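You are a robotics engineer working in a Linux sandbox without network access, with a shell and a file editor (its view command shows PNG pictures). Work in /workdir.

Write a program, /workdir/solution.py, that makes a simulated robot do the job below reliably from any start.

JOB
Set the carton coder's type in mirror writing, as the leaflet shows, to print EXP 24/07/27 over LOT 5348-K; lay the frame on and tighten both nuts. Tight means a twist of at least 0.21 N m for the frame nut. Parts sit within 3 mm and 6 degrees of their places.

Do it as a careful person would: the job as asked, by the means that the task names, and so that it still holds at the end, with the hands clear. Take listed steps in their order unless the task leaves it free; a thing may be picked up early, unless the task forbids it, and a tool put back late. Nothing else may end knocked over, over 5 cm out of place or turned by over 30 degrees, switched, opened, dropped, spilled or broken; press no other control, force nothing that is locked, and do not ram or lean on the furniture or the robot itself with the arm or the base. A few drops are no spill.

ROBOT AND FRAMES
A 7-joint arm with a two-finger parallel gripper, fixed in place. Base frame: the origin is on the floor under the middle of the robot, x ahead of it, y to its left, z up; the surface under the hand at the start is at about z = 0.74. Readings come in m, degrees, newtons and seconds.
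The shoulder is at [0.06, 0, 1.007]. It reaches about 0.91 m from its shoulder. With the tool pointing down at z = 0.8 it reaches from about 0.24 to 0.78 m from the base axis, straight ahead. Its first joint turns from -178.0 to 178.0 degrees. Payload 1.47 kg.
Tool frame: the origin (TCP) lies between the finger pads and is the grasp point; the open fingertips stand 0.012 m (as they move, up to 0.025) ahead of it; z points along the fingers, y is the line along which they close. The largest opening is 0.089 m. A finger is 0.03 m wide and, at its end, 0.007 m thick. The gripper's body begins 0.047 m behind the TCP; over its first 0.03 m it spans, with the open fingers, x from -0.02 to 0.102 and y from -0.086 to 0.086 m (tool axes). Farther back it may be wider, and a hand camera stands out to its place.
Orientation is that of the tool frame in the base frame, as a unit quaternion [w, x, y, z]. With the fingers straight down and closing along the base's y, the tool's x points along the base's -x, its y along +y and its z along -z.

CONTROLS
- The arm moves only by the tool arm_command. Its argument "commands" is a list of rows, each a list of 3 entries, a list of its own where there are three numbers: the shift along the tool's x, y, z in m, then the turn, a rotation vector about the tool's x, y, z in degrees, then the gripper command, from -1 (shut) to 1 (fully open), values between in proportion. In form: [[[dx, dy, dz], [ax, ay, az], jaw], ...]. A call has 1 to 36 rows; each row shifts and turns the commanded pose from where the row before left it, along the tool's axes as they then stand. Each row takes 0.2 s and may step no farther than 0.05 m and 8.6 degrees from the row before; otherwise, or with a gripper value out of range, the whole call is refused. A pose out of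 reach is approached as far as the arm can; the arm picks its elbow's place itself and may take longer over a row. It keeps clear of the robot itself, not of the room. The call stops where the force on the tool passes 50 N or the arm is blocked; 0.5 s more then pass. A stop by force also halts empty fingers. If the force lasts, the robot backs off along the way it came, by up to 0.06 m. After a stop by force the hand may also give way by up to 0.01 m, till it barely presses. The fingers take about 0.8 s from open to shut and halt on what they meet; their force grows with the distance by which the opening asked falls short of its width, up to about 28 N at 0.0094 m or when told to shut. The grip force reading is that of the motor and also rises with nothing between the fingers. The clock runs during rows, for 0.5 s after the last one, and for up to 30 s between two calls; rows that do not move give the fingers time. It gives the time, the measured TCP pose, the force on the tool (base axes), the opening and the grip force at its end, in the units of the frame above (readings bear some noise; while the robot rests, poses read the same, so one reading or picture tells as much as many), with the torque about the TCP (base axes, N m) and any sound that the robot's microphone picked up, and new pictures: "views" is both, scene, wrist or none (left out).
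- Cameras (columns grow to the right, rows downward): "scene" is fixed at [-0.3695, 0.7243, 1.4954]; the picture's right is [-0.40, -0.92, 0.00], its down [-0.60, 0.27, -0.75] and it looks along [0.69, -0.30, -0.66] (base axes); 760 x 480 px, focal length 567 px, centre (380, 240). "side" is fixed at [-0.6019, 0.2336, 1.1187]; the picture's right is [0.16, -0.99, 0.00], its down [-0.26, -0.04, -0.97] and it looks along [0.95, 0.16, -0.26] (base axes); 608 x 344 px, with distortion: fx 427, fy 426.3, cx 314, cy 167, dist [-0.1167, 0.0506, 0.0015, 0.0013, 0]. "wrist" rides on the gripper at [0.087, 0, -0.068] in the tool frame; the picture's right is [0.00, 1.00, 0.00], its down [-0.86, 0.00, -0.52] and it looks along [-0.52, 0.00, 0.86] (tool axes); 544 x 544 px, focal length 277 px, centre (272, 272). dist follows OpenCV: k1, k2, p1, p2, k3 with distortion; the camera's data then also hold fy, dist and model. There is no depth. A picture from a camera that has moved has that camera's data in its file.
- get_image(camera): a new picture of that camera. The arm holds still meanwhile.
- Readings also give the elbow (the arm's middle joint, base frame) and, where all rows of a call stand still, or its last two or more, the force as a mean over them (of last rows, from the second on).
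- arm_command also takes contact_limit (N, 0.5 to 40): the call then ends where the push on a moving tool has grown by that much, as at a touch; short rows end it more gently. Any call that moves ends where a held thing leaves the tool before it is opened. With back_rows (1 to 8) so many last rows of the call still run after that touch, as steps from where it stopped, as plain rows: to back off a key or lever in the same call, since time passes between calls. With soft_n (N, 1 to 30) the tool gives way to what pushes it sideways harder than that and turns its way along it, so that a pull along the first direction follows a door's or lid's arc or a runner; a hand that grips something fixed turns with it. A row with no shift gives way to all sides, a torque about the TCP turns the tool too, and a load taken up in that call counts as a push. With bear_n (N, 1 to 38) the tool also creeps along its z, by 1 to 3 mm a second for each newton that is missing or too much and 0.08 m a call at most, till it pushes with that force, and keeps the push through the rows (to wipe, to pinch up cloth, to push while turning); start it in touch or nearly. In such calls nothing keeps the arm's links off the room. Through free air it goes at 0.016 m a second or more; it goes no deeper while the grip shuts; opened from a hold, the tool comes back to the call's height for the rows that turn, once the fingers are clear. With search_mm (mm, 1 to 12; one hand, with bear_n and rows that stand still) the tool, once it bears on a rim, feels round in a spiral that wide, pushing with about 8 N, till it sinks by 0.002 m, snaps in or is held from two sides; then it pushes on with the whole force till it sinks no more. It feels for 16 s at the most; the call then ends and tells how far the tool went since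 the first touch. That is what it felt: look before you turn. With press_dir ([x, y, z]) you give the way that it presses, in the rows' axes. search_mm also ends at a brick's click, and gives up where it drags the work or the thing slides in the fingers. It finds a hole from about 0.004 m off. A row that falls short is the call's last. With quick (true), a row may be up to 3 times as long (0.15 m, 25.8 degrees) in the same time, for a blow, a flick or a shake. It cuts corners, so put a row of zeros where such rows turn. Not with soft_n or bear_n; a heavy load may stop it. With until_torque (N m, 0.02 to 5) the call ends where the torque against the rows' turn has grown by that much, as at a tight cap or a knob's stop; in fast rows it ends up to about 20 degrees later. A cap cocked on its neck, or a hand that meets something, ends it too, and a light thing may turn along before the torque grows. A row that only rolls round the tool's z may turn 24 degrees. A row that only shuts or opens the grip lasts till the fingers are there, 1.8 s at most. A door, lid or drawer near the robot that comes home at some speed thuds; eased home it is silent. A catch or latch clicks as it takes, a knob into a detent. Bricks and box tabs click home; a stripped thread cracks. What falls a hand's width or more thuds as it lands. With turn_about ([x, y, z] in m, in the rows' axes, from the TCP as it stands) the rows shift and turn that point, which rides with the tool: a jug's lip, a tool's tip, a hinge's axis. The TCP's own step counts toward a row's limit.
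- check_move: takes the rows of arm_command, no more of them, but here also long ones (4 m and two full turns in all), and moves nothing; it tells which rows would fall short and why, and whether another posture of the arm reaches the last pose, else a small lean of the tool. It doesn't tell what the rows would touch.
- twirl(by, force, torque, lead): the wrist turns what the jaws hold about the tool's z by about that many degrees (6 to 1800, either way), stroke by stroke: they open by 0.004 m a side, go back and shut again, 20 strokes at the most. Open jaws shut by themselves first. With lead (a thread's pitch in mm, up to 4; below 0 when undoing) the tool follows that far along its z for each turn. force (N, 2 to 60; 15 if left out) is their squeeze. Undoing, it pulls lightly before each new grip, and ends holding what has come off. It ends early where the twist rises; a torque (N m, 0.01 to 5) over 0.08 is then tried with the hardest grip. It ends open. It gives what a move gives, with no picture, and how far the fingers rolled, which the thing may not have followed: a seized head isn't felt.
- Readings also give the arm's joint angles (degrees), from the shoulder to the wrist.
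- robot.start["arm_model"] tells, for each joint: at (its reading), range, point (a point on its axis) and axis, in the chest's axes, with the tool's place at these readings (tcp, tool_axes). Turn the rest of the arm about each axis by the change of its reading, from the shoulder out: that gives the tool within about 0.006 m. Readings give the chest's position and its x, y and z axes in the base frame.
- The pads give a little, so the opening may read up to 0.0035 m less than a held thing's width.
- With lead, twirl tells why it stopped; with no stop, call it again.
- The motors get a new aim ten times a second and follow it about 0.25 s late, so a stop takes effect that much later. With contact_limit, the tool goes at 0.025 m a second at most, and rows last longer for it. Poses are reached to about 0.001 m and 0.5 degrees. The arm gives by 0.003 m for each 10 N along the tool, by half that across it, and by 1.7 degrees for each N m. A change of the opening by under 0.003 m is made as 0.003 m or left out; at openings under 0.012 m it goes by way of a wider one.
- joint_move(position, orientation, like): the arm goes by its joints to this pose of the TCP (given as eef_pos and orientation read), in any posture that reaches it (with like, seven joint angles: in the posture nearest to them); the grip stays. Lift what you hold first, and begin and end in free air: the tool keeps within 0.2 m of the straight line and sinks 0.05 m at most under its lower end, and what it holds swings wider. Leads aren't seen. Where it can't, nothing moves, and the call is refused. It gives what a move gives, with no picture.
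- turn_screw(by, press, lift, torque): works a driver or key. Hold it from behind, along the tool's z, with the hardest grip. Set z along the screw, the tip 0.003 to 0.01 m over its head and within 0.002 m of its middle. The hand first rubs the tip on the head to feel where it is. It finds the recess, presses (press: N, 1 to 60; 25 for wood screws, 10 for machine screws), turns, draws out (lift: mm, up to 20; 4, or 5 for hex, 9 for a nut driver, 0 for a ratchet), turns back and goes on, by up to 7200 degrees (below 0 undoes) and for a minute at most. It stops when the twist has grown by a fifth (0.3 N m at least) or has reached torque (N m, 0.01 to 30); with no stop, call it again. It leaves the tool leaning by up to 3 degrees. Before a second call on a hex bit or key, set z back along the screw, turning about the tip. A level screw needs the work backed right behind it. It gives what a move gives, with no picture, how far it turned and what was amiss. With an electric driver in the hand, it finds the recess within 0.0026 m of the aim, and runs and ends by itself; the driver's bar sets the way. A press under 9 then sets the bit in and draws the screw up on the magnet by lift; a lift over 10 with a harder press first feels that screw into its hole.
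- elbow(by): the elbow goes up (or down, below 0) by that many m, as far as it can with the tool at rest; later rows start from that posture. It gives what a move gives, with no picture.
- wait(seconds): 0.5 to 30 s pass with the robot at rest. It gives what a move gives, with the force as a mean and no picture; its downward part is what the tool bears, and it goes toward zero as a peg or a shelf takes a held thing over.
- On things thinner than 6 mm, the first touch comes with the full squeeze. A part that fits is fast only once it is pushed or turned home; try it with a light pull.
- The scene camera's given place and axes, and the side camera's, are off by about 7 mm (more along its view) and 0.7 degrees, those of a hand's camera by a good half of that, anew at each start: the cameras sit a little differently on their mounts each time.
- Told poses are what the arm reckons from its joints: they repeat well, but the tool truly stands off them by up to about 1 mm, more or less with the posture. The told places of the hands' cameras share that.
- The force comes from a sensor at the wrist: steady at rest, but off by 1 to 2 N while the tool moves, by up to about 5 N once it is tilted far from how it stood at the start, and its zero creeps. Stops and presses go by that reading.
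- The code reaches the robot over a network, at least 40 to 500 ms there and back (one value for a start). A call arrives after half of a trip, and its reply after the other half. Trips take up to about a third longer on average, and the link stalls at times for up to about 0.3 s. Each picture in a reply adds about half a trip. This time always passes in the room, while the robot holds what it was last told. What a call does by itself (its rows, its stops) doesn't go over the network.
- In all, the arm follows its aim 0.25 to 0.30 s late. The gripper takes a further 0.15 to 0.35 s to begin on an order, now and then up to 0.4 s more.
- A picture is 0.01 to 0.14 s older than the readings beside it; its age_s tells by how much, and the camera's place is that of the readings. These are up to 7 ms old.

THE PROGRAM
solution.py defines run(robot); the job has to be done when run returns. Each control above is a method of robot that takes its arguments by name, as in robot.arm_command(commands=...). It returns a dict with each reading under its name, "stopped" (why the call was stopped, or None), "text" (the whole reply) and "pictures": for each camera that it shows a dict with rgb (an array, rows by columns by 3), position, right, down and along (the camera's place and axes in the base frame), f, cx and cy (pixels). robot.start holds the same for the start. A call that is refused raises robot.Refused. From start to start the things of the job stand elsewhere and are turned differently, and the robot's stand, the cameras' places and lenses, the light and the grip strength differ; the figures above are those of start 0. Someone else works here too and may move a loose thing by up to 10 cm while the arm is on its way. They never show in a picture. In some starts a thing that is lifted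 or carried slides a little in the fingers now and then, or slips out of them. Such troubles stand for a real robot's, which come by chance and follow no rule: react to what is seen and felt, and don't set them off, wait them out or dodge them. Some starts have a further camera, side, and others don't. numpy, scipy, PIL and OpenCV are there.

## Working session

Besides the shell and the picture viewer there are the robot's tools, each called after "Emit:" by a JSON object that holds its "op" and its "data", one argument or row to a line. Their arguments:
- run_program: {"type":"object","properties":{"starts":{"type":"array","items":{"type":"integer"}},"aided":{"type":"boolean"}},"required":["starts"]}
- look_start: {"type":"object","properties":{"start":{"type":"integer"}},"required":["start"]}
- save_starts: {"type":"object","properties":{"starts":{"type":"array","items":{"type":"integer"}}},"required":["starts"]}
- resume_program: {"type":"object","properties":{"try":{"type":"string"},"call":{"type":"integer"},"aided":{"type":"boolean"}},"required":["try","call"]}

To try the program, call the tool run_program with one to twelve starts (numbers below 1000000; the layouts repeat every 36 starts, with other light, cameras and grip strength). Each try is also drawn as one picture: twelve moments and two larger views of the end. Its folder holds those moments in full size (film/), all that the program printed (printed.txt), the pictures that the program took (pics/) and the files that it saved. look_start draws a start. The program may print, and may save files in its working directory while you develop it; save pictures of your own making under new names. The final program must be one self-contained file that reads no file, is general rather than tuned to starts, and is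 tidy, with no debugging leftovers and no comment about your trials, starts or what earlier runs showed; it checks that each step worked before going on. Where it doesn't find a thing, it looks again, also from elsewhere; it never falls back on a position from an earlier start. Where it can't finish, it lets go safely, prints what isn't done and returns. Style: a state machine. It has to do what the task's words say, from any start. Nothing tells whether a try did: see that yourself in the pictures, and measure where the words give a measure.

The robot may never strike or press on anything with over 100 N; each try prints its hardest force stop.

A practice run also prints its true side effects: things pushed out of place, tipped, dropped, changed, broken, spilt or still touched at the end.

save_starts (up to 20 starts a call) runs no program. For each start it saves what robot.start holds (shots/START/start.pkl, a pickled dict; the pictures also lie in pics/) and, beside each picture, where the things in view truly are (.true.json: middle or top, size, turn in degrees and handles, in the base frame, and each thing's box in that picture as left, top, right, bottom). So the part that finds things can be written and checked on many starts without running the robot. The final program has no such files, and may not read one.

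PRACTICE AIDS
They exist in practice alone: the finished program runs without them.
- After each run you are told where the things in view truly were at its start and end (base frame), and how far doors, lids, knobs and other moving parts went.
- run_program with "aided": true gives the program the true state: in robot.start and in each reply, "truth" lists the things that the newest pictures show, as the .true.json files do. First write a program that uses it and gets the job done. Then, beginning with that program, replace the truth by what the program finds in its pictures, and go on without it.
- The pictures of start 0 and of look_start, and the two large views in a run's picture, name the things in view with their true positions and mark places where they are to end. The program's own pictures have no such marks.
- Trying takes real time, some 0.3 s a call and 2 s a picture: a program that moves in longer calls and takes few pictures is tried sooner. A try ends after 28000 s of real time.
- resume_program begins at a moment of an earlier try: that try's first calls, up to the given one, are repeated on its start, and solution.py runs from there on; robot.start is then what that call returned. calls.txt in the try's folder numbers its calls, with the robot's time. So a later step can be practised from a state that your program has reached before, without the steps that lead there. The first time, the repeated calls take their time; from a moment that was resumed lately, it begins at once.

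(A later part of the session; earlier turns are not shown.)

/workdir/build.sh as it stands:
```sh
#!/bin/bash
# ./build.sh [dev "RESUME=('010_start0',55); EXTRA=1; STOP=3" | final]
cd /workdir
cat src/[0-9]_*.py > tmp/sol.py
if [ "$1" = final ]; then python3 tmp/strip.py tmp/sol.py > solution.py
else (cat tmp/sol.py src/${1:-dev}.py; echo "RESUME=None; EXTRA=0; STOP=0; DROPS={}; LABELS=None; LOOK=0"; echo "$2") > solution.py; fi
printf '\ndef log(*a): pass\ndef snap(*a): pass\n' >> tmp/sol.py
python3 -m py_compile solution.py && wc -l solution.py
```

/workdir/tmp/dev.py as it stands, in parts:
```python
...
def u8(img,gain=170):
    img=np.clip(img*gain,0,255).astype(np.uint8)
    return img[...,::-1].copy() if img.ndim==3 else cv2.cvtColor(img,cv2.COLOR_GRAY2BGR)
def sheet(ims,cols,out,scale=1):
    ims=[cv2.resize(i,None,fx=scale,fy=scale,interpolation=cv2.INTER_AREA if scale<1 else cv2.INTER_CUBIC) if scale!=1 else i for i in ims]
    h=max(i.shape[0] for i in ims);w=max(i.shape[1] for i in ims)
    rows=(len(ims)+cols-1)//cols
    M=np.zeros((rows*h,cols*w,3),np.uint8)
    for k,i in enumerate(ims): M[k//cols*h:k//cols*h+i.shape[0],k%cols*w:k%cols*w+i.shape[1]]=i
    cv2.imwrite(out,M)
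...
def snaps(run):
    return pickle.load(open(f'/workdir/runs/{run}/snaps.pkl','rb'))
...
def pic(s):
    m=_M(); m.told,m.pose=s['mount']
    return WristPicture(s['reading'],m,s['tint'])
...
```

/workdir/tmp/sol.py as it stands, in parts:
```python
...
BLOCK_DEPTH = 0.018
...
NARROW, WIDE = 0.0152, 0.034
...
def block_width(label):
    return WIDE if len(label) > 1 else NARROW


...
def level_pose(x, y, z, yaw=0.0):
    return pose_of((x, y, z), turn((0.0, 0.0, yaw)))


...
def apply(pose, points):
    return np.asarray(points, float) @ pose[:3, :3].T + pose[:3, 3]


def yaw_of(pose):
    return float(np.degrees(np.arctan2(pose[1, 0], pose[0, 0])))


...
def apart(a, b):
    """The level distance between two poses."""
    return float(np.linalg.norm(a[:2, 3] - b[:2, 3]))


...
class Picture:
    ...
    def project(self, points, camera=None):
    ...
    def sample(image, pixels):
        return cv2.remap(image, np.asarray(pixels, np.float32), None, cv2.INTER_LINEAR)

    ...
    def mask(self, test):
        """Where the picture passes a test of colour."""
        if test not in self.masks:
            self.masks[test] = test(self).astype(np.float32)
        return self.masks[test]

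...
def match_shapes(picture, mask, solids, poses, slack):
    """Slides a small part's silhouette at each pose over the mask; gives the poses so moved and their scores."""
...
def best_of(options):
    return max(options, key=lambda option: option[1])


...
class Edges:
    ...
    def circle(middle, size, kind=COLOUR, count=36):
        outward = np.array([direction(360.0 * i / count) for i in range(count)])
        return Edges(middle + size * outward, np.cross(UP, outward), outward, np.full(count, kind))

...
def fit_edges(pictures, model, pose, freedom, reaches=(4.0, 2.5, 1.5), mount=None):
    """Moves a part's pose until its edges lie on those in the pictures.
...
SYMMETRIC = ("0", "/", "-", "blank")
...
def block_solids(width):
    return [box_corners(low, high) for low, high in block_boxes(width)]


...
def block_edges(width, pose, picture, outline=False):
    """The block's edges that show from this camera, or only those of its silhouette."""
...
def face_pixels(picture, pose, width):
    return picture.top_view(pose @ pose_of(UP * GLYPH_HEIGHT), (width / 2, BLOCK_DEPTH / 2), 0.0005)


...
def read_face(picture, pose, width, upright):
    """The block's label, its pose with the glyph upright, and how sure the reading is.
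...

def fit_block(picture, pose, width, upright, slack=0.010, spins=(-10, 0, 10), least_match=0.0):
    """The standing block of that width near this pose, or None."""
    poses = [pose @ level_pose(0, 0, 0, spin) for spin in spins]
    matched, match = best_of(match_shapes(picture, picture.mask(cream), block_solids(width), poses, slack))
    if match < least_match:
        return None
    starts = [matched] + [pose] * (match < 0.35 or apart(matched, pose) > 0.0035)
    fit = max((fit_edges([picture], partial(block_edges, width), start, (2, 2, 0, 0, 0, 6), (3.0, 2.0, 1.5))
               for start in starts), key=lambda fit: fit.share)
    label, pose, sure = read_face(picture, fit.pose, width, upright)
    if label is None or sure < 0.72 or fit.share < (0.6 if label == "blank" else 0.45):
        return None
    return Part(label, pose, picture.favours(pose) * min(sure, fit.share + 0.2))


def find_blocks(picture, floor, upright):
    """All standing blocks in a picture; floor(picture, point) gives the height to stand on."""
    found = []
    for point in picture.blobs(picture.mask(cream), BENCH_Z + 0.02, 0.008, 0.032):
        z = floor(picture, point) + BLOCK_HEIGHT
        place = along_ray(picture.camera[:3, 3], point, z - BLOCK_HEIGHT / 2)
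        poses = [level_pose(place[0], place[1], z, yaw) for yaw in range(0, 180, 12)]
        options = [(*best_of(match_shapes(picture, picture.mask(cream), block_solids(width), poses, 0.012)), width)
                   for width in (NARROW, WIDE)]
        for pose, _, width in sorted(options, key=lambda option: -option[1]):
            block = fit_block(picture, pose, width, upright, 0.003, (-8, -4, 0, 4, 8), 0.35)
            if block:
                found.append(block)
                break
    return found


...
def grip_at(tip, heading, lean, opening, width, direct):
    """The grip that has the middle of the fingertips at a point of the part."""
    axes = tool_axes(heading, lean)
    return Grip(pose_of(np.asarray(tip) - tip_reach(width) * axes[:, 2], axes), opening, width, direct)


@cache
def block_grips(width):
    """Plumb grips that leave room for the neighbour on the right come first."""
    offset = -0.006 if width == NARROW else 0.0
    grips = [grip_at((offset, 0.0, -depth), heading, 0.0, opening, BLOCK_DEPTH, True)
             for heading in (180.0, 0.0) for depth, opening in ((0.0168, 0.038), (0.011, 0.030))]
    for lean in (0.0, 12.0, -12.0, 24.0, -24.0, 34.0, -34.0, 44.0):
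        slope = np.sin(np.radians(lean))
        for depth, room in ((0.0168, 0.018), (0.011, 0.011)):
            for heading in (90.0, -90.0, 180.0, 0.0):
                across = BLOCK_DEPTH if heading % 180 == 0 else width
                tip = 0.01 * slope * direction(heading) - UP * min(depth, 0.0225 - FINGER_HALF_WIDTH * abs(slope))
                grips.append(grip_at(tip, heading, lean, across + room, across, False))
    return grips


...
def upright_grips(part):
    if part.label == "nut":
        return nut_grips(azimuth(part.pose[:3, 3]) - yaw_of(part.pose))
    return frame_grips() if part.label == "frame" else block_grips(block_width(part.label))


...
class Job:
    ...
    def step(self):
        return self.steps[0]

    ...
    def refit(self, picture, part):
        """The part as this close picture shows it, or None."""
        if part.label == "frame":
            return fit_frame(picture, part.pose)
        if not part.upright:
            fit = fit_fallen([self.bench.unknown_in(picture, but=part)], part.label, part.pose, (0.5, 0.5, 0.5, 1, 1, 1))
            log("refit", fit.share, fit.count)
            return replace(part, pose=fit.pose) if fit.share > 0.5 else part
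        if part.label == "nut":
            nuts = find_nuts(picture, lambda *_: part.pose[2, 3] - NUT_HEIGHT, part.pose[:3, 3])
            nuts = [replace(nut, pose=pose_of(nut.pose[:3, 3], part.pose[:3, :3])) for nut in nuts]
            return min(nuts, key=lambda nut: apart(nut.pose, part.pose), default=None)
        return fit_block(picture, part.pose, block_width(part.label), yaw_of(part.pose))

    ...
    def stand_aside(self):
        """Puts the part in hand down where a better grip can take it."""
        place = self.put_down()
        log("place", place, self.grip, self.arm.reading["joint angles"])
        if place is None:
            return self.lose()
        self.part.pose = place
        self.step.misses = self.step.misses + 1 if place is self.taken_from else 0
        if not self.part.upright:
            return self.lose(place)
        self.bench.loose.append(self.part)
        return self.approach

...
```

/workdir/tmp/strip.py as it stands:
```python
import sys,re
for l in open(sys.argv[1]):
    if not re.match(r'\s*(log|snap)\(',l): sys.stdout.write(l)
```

View /workdir/tmp/v1.png

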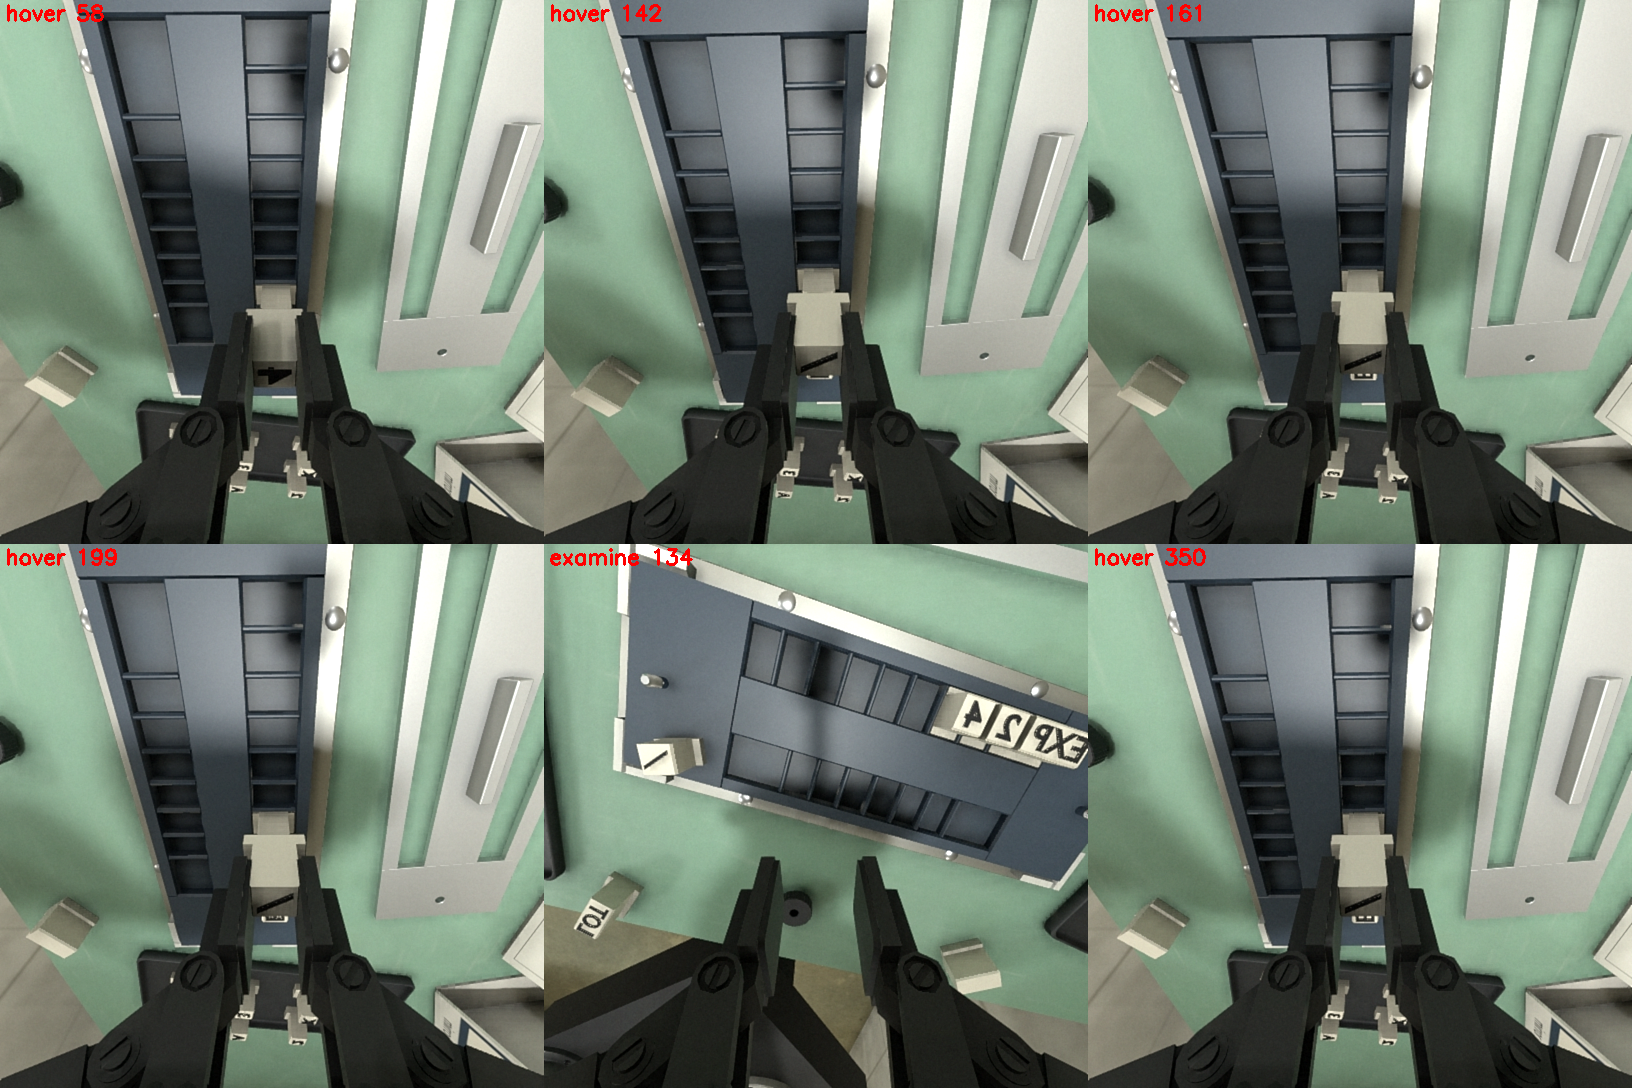

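```bash
cd /workdir && awk '/== choose blank/{f=1} f' runs/033_start78/log.txt | cut -c1-230 | head -50; python3 tmp/ev.py 033 2>&1 | grep -E "start7[26]" | cut -c1-1500
```

```text
[283] == choose blank clock 553 real 496
[283] == approach blank clock 553 real 496
[285] approach blank<225.9 424.1 772.0|0.00 0.00 -46.14> t0.46 None grip(h90 l0 z7 o52 relay w34 f1.00) <196.9 528.1 792.0|0.00 0.00 -14.53> [37.0, 10.8, 31.8, 130.5, -8.8, 40.6, 31.2]
[285] LOST <225.9 424.1 772.0|0.00 0.00 -46.14>
[285] == search blank clock 557 real 499
[287] sits 0.5000 blank 0.0009
[287] collar 0.9213 0.5750
[287] collar 0.9326 0.5882
[287] spot <237.9 410.6 754.1|30.63 70.51 -39.91> 0.7396
[287] spot <195.1 251.4 761.3|44.63 -9.77 33.44> 0.4577
[287] spot <11.4 457.3 742.0|127.76 -24.17 56.90> 0.3669
[287] spot <87.7 380.9 742.7|-142.19 85.04 68.62> 0.2883
[287] spot <179.1 228.6 758.1|-60.56 56.56 78.92> 0.3430
[287] spot <49.3 433.0 761.3|-12.58 57.43 135.25> 0.2943
[290] fallen <226.1 424.6 772.2|0.33 1.24 134.25> 0.8077 441 0
[290] == choose blank clock 567 real 513
[290] == approach blank clock 567 real 513
[292] approach blank<226.0 424.3 772.2|0.00 0.00 133.77> t0.59 None grip(h-90 l0 z7 o52 relay w34 f1.00) <196.9 528.1 792.0|0.00 0.00 165.47> [38.9, 10.9, 30.2, 130.2, -8.6, 41.0, 31.4]
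[292] LOST <226.0 424.3 772.2|0.00 0.00 133.77>
[292] == search blank clock 574 real 518
[294] sits 0.5000 blank 0.0009
[294] collar 0.9326 0.5250
[294] collar 0.9551 0.5917
[294] spot <237.3 410.9 754.1|30.63 70.51 -39.91> 0.7281
[294] spot <208.0 260.1 742.0|127.76 -24.17 56.90> 0.4653
[294] spot <12.7 456.5 742.0|127.76 -24.17 56.90> 0.3686
[294] spot <88.0 380.1 742.7|-142.19 85.04 68.62> 0.2844
[294] spot <183.6 242.9 758.1|-60.56 56.56 78.92> 0.3269
[294] spot <53.2 413.6 738.7|-142.19 85.04 68.62> 0.2956
[297] fallen <225.4 423.9 772.6|-0.04 -1.69 133.83> 0.7374 396 5
[297] == choose blank clock 584 real 532
[297] == approach blank clock 584 real 532
[299] approach blank<225.6 424.2 772.6|0.00 0.00 133.41> t0.59 blank<226.8 424.6 772.6|0.00 0.00 134.72> t0.51 grip(h-90 l0 z7 o52 relay w34 f1.00) <196.9 528.1 792.0|0.00 0.00 165.47> [40.5, 10.6, 28.5, 130.2, -8.1, 40.8, 31.2]
[299] == take blank clock 592 real 536
[302] shut 0.0340 0.0340 <0.1 -0.5 0.4|-0.19 0.17 0.15>
[304] == stand_aside blank clock 599 real 541
[309] lowered 0.0006 True [ -0.1   0.  -31.4]
[311] place <196.9 528.1 792.0|0.00 0.00 165.47> grip(h-90 l0 z7 o52 relay w34 f1.00) [46.6, 25.5, 32.3, 107.9, -17.4, 51.4, 12.2]
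[311] == approach blank clock 611 real 552
[313] approach blank<196.9 528.1 792.0|0.00 0.00 165.47> t0.51 blank<196.5 527.2 792.0|0.00 0.00 164.87> t0.53 grip(h180 l0 z8 o38 D) None [59.7, 22.9, 17.3, 108.2, -8.7, 50.1, 95.7]
[313] == take blank clock 615 real 555
[316] shut 0.0181 0.0180 <0.6 0.4 0.7|0.00 0.00 -0.31>
[318] == deliver blank clock 622 real 560
[319] held 0.9259 <0.0 0.0 0.0|0.00 0.00 0.00>
[319] holder 0.6024 50 <0.1 0.0 -0.3|-0.00 -0.00 0.00>
[322] lowered 0.0000 True [ -0.5   0.2 -32. ]
[322] == let_go blank clock 634 real 572
[324] sits 0.6129 blank 0.0002
[324] == choose frame clock 637 real 574
[324] == approach frame clock 637 real 574
033_start72 felt 4 relays 5 holder 0.66 | [65]held:2 0.77 z-1.7 r0.0 ; [122]held:0 0.84 z-1.7 r0.0 ; [140] NOTE unwind [45.6, 17.8, 14.8, 129.3, -64.3, -1.1, 54. ; [142] NOTE unwound [54.2, -20.2, 1.6, 125.3, 0.5, 74.8, -0.5 ; [345] LOST <34.4 538.2 756.0 ; [345]search:nut ; [381]sits:clock 0.69
033_start76 felt 0 relays 7 holder 0.71 | [34] LOST <369.6 374.9 850.2 ; [34]search:EXP ; [36]sits:EXP 0.16 ; [52] LOST <659.9 67.1 748.9 ; [52]search:EXP ; [71] LOST <473.2 337.9 794.5 ; [71]search:EXP ; [73]sits:EXP 0.01 ; [81]held:EXP 0.84 z-3.6 r0.0 ; [249]held:5 0.85 z-2.4 r0.0 ; [410]sits:clock 0.70
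```

```bash
cd /workdir/tmp && cat dev.py && python3 - <<'E'
from dev import *
import sol
S=[s for s in snaps('033_start78') if s['tag']=='missed']
ims=[]
for s in S:
    p=pic(s); im=u8(p.rgb); 
    lab,pose=[x for x in s['loose'] if x[0]=='blank'][0]
    poses=[pose@sol.level_pose(0,0,0,sp) for sp in (-10,0,10)]
    m,ms=sol.best_of(sol.match_shapes(p,p.mask(sol.cream),sol.block_solids(sol.WIDE),poses,0.01))
    print('match',ms,sol.apart(m,pose))
    for st in (m,pose):
        f=sol.fit_edges([p],sol.partial(sol.block_edges,sol.WIDE),st,(2,2,0,0,0,6),(3.,2.,1.5))
        print(f.share,f.count,sol.apart(f.pose,pose),sol.read_face(p,f.pose,sol.WIDE,0)[::2])
        px=sol.face_pixels(p,f.pose,sol.WIDE)
        print(np.percentile(p.sample(p.grey,px[4:-4,4:-4]),(2,80)), np.median(p.sample(p.red-p.blue,px)), p.sample(p.clear,px[3:-3,3:-3]).min())
    ims.append(im.copy())
    e=sol.block_edges(sol.WIDE,f.pose,p)
    for q in p.project(sol.apply(f.pose,e.points)): cv2.circle(im,tuple(int(round(v)) for v in q),1,(0,0,255),-1)
    ims.append(im)
sheet([i[150:450,120:420] for i in ims],4,'/workdir/tmp/v1.png',1.5)
E
```

```text
import pickle,sys,time,glob
sys.path.insert(0,'/workdir/tmp')
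from sol import *
def load(s,run='009'):
    return pickle.load(open(f'/workdir/runs/{run}_start{s}/log.pkl','rb'))
def u8(img,gain=170):
    img=np.clip(img*gain,0,255).astype(np.uint8)
    return img[...,::-1].copy() if img.ndim==3 else cv2.cvtColor(img,cv2.COLOR_GRAY2BGR)
def sheet(ims,cols,out,scale=1):
    ims=[cv2.resize(i,None,fx=scale,fy=scale,interpolation=cv2.INTER_AREA if scale<1 else cv2.INTER_CUBIC) if scale!=1 else i for i in ims]
    h=max(i.shape[0] for i in ims);w=max(i.shape[1] for i in ims)
    rows=(len(ims)+cols-1)//cols
    M=np.zeros((rows*h,cols*w,3),np.uint8)
    for k,i in enumerate(ims): M[k//cols*h:k//cols*h+i.shape[0],k%cols*w:k%cols*w+i.shape[1]]=i
    cv2.imwrite(out,M)
def dots(img,px,col,scale=1,r=1):
    for p in np.reshape(px,(-1,2)):
        q=(p+0.5)*scale-0.5
        if abs(q).max()<1e4: cv2.circle(img,(int(round(q[0]*16)),int(round(q[1]*16))),int(r*16),col,-1,cv2.LINE_AA,4)
def masked(p):
    im=u8(p.rgb); cs,_=cv2.findContours((p.clear<0.5).astype(np.uint8),cv2.RETR_LIST,cv2.CHAIN_APPROX_SIMPLE); cv2.drawContours(im,cs,-1,(0,0,255),1); return im
def snaps(run):
    return pickle.load(open(f'/workdir/runs/{run}/snaps.pkl','rb'))
class _M: pass
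def pic(s):
    m=_M(); m.told,m.pose=s['mount']
    return WristPicture(s['reading'],m,s['tint'])
def crop(im,c,h,w,k=1):
    return im[max(0,int((c[1]-h)*k)):int((c[1]+h)*k),max(0,int((c[0]-w)*k)):int((c[0]+w)*k)]
match 0.7393804788589478 0.0022360679774997916
0.5138888888888888 74 0.0035841148576854663 ('LOT', 0.02969030663371086)
[0.65109092 1.07488112] 0.17743734 1.0
0.5972222222222222 86 0.0005868600707178736 ('blank', 0.85)
[1.00051826 1.07975559] 0.1832943 1.0
match 0.729358434677124 0.0014142135623730963
0.5486111111111112 79 0.0006150007050412402 ('blank', 0.85)
[0.98297125 1.07615418] 0.18676946 1.0
0.5486111111111112 79 0.0006267245731014973 ('blank', 0.85)
[0.98236204 1.07614977] 0.18682268 1.0
```

View /workdir/tmp/v1.png

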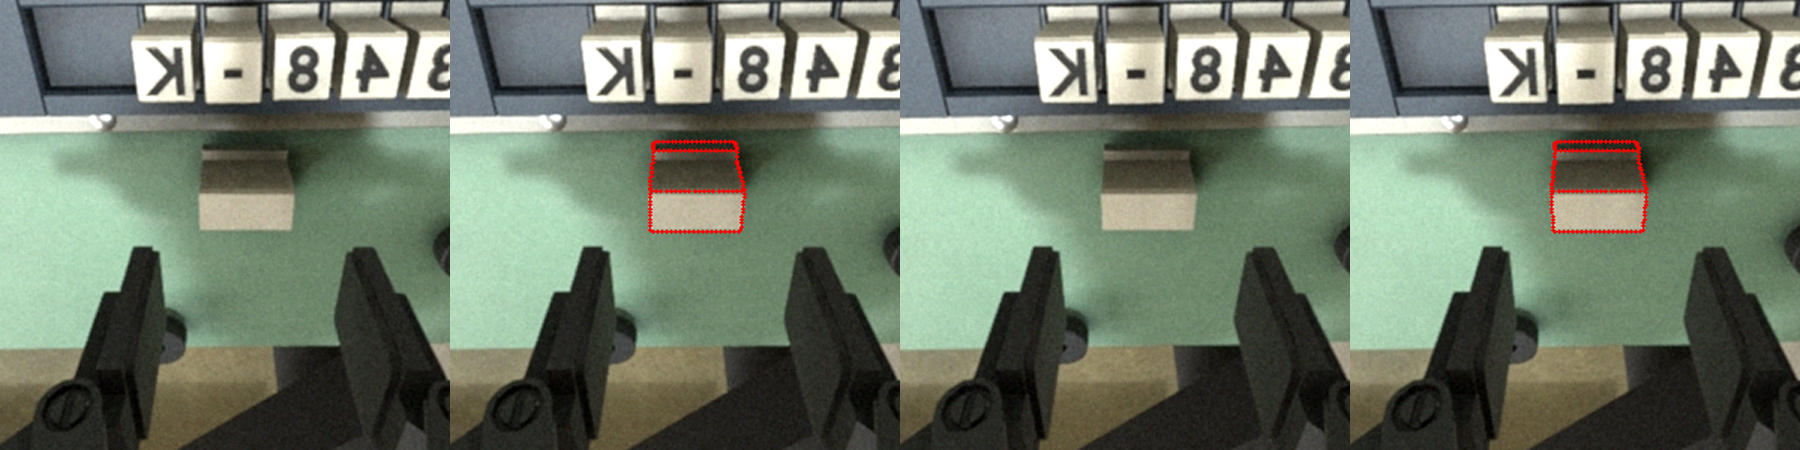

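```bash
cd /workdir && python3 - <<'E'
import re
def sub(f,a,b,n=1):
    s=open(f).read(); assert s.count(a)==n,(f,a,s.count(a)); open(f,'w').write(s.replace(a,b))
sub('src/4_blocks.py','''def fit_block(picture, pose, width, upright, slack=0.010, spins=(-10, 0, 10), least_match=0.0):
    """The standing block of that width near this pose, or None."""
    poses = [pose @ level_pose(0, 0, 0, spin) for spin in spins]
    matched, match = best_of(match_shapes(picture, picture.mask(cream), block_solids(width), poses, slack))
    if match < least_match:
        return None
    starts = [matched] + [pose] * (match < 0.35 or apart(matched, pose) > 0.0035)
    fit = max((fit_edges([picture], partial(block_edges, width), start, (2, 2, 0, 0, 0, 6), (3.0, 2.0, 1.5))
               for start in starts), key=lambda fit: fit.share)
    label, pose, sure = read_face(picture, fit.pose, width, upright)
    if label is None or sure < 0.72 or fit.share < (0.6 if label == "blank" else 0.45):
        return None
''','''def fit_block(picture, pose, width, upright, known):
    """The standing block of that width near this pose, or None. One not known to be there must show more clearly."""
    slack, spins = (0.010, (-10, 0, 10)) if known else (0.003, (-8, -4, 0, 4, 8))
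    poses = [pose @ level_pose(0, 0, 0, spin) for spin in spins]
    matched, match = best_of(match_shapes(picture, picture.mask(cream), block_solids(width), poses, slack))
    if match < 0.35 and not known:
        return None
    fit = max((fit_edges([picture], partial(block_edges, width), start, (2, 2, 0, 0, 0, 6), (3.0, 2.0, 1.5))
               for start in ([matched, pose] if known else [matched])), key=lambda fit: fit.share)
    label, pose, sure = read_face(picture, fit.pose, width, upright)
    if label is None or sure < 0.72 or fit.share < (0.45 if label != "blank" else 0.5 if known else 0.6):
        return None
''')
sub('src/4_blocks.py','fit_block(picture, pose, width, upright, 0.003, (-8, -4, 0, 4, 8), 0.35)','fit_block(picture, pose, width, upright, known=False)')
sub('src/8_job.py','fit_block(picture, part.pose, block_width(part.label), yaw_of(part.pose))','fit_block(picture, part.pose, block_width(part.label), yaw_of(part.pose), known=True)')
sub('src/7_bench.py','''def block_grips(width):
    """Plumb grips that leave room for the neighbour on the right come first."""
    offset = -0.006 if width == NARROW else 0.0
    grips = [grip_at((offset, 0.0, -depth), heading, 0.0, opening, BLOCK_DEPTH, True)
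             for heading in (180.0, 0.0) for depth, opening in ((0.0168, 0.038), (0.011, 0.030))]
''','''def block_grips(label):
    """Plumb grips that leave room for the neighbour on the right come first."""
    width = block_width(label)
    offset = 0.006 if width == NARROW else 0.0
    ways = ((180.0, -offset), (0.0, offset if label in SYMMETRIC else -offset))
    grips = [grip_at((x, 0.0, -depth), heading, 0.0, opening, BLOCK_DEPTH, True)
             for heading, x in ways for depth, opening in ((0.0168, 0.038), (0.011, 0.030))]
''')
sub('src/7_bench.py','else block_grips(block_width(part.label))','else block_grips(part.label)')
sub('src/8_job.py','self.step.misses + 1 if place is self.taken_from else 0','self.step.misses + 1 if self.grip.direct or place is self.taken_from else 0')
E
grep -n "block_grips\|fit_block" -r src tmp/*.py | grep -v "tmp/sol.py\|good_" | head
```

```text
src/7_bench.py:94:def block_grips(label):
src/7_bench.py:135:    return frame_grips() if part.label == "frame" else block_grips(part.label)
src/4_blocks.py:159:def fit_block(picture, pose, width, upright, known):
src/4_blocks.py:184:            block = fit_block(picture, pose, width, upright, known=False)
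src/8_job.py:240:        return fit_block(picture, part.pose, block_width(part.label), yaw_of(part.pose), known=True)
tmp/t15.py:6:        r=fit_block(p,pose,block_width(s['label']),yaw_of(pose)); print(run,s['call'],r and (r.label,round(r.trust,2),round(apart(r.pose,pose)*1e3,1)))
```

```bash
cd /workdir && cat runs/0{16,24,26,27,28,29,33}_*/log.txt 2>/dev/null | grep " approach " | grep -v "approach nut\|== " | grep -oP "^\[\d+\] approach \K[^<]+|grip\([^)]*D\)" | paste -sd' ' | grep -oP "\S+ grip\([^)]*\)" | awk '{l=$1; k=(l=="/"||l=="0"||l=="-"||l=="blank")?"sym":(l=="frame"?"frame":"asym"); $1=""; print k,$0}' | sort | uniq -c
```

```text
      1 asym  grip(h0 l0 z14 o30 D)
     16 asym  grip(h0 l0 z8 o38 D)
     42 asym  grip(h180 l0 z14 o30 D)
    474 asym  grip(h180 l0 z8 o38 D)
     32 frame  grip(h90 l0 z20 o86 D)
      9 frame  grip(h90 l10 z23 o86 D)
     20 sym  grip(h0 l0 z8 o38 D)
      9 sym  grip(h180 l0 z14 o30 D)
    205 sym  grip(h180 l0 z8 o38 D)
```

```bash
cd /workdir && ./build.sh dev "RESUME=('033_start77',134); STOP=15"
```

```text
2248 solution.py
```

Emit:
{"op": "resume_program", "data": {
  "try": "033_start77",
  "call": 134
}}

```text
start 77: the program ran to its end; ended at 386 s after 29 calls; force stops 0; side effects: none; picture: runs/034_start77/film.png
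truly, at the start (base frame, m): expiry word type block middle [0.43, 0.025, 0.757], turned -37.0 degrees; figure two type block middle [0.629, 0.15, 0.761], turned -55.0 degrees; figure four type block middle [0.655, 0.229, 0.761], turned -55.0 degrees; slash type block middle [0.157, 0.463, 0.761], turned -41.0 degrees; figure nought type block middle [0.521, 0.075, 0.761], turned -55.0 degrees; figure seven type block middle [0.206, 0.596, 0.761], turned -41.0 degrees; slash type block middle [0.114, 0.413, 0.761], turned -41.0 degrees; figure two type block middle [0.2, 0.513, 0.761], turned -41.0 degrees; figure seven type block middle [0.684, 0.188, 0.761], turned -55.0 degrees; lot word type block middle [0.137, 0.321, 0.757], turned -157.0 degrees; figure five type block middle [0.492, 0.116, 0.761], turned -55.0 degrees; figure three type block middle [0.547, 0.153, 0.761], turned -55.0 degrees; figure four type block middle [0.244, 0.563, 0.761], turned -41.0 degrees; figure eight type block middle [0.163, 0.546, 0.761], turned -41.0 degrees; dash type block middle [0.076, 0.446, 0.761], turned -41.0 degrees; letter k type block middle [0.601, 0.191, 0.761], turned -55.0 degrees
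truly, at the end (base frame, m): expiry word type block middle [0.451, 0.294, 0.769], turned -45.0 degrees; figure two type block middle [0.629, 0.15, 0.761], turned -55.0 degrees; figure four type block middle [0.655, 0.229, 0.761], turned -55.0 degrees; slash type block middle [0.404, 0.341, 0.769], turned -45.0 degrees; figure nought type block middle [0.39, 0.354, 0.769], turned -45.0 degrees; figure seven type block middle [0.206, 0.596, 0.761], turned -41.0 degrees; slash type block middle [0.114, 0.413, 0.761], turned -41.0 degrees; figure two type block middle [0.431, 0.314, 0.769], turned -45.0 degrees; figure seven type block middle [0.684, 0.188, 0.761], turned -55.0 degrees; lot word type block middle [0.137, 0.321, 0.757], turned -157.0 degrees; figure five type block middle [0.492, 0.116, 0.761], turned -55.0 degrees; figure three type block middle [0.547, 0.153, 0.761], turned -55.0 degrees; figure four type block middle [0.417, 0.328, 0.769], turned -45.0 degrees; figure eight type block middle [0.163, 0.546, 0.761], turned -41.0 degrees; dash type block middle [0.076, 0.446, 0.761], turned -41.0 degrees; letter k type block middle [0.601, 0.191, 0.761], turned -55.0 degrees
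left 15 real 269
```

```bash
cd /workdir && cut -c1-220 runs/034_start77/log.txt | head -40
```

```text
[134] == choose / clock 330 real 218
[134] == approach / clock 330 real 218
[136] approach /<267.2 385.5 792.1|0.00 0.00 61.24> t0.76 /<267.1 385.5 792.1|0.00 0.00 61.21> t0.62 grip(h0 l0 z8 o38 D) None [10.8, 8.0, 51.4, 132.0, -9.5, 43.3, 7.8]
[136] == take / clock 333 real 221
[139] shut 0.0179 0.0180 <-0.1 0.0 0.6|-0.31 0.08 0.13>
[141] == deliver / clock 341 real 228
[142] held 0.7187 <-0.0 -0.0 -0.2|0.00 0.00 0.00>
[142] holder 0.9097 272 <0.3 0.1 -0.3|0.00 0.01 -0.02>
[145] lowered 0.0005 True [  0.3  -0.3 -31.5]
[145] == let_go / clock 352 real 239
[147] sits 0.9688 /
[147] == choose 0 clock 356 real 241
[147] == approach 0 clock 356 real 241
[149] approach 0<521.3 74.6 776.0|0.00 0.00 -56.02> t0.37 0<521.0 74.4 776.0|0.00 0.00 -55.59> t0.61 grip(h180 l0 z8 o38 D) None [-34.0, 14.3, 44.5, 128.1, -14.4, 42.3, -103.8]
[149] == take 0 clock 360 real 245
[152] shut 0.0179 0.0180 <0.0 0.3 0.2|-0.30 0.16 -0.05>
[154] == deliver 0 clock 368 real 251
[155] held 0.7257 <0.0 -0.0 0.3|0.00 0.00 0.00>
[155] holder 0.8906 236 <0.2 -0.1 -0.3|0.00 0.00 -0.00>
[161] lowered -0.0000 True [  0.2   0.5 -32. ]
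[161] == let_go 0 clock 383 real 266
[163] sits 0.9392 0
```

```bash
cd /workdir; ls runs/033_start72; ./build.sh dev "" && cp solution.py tmp/good_035.py
```

```text
calls.txt
film
film.png
log.txt
pics
printed.txt
snaps.pkl
solution.py
states.pkl
2248 solution.py
```

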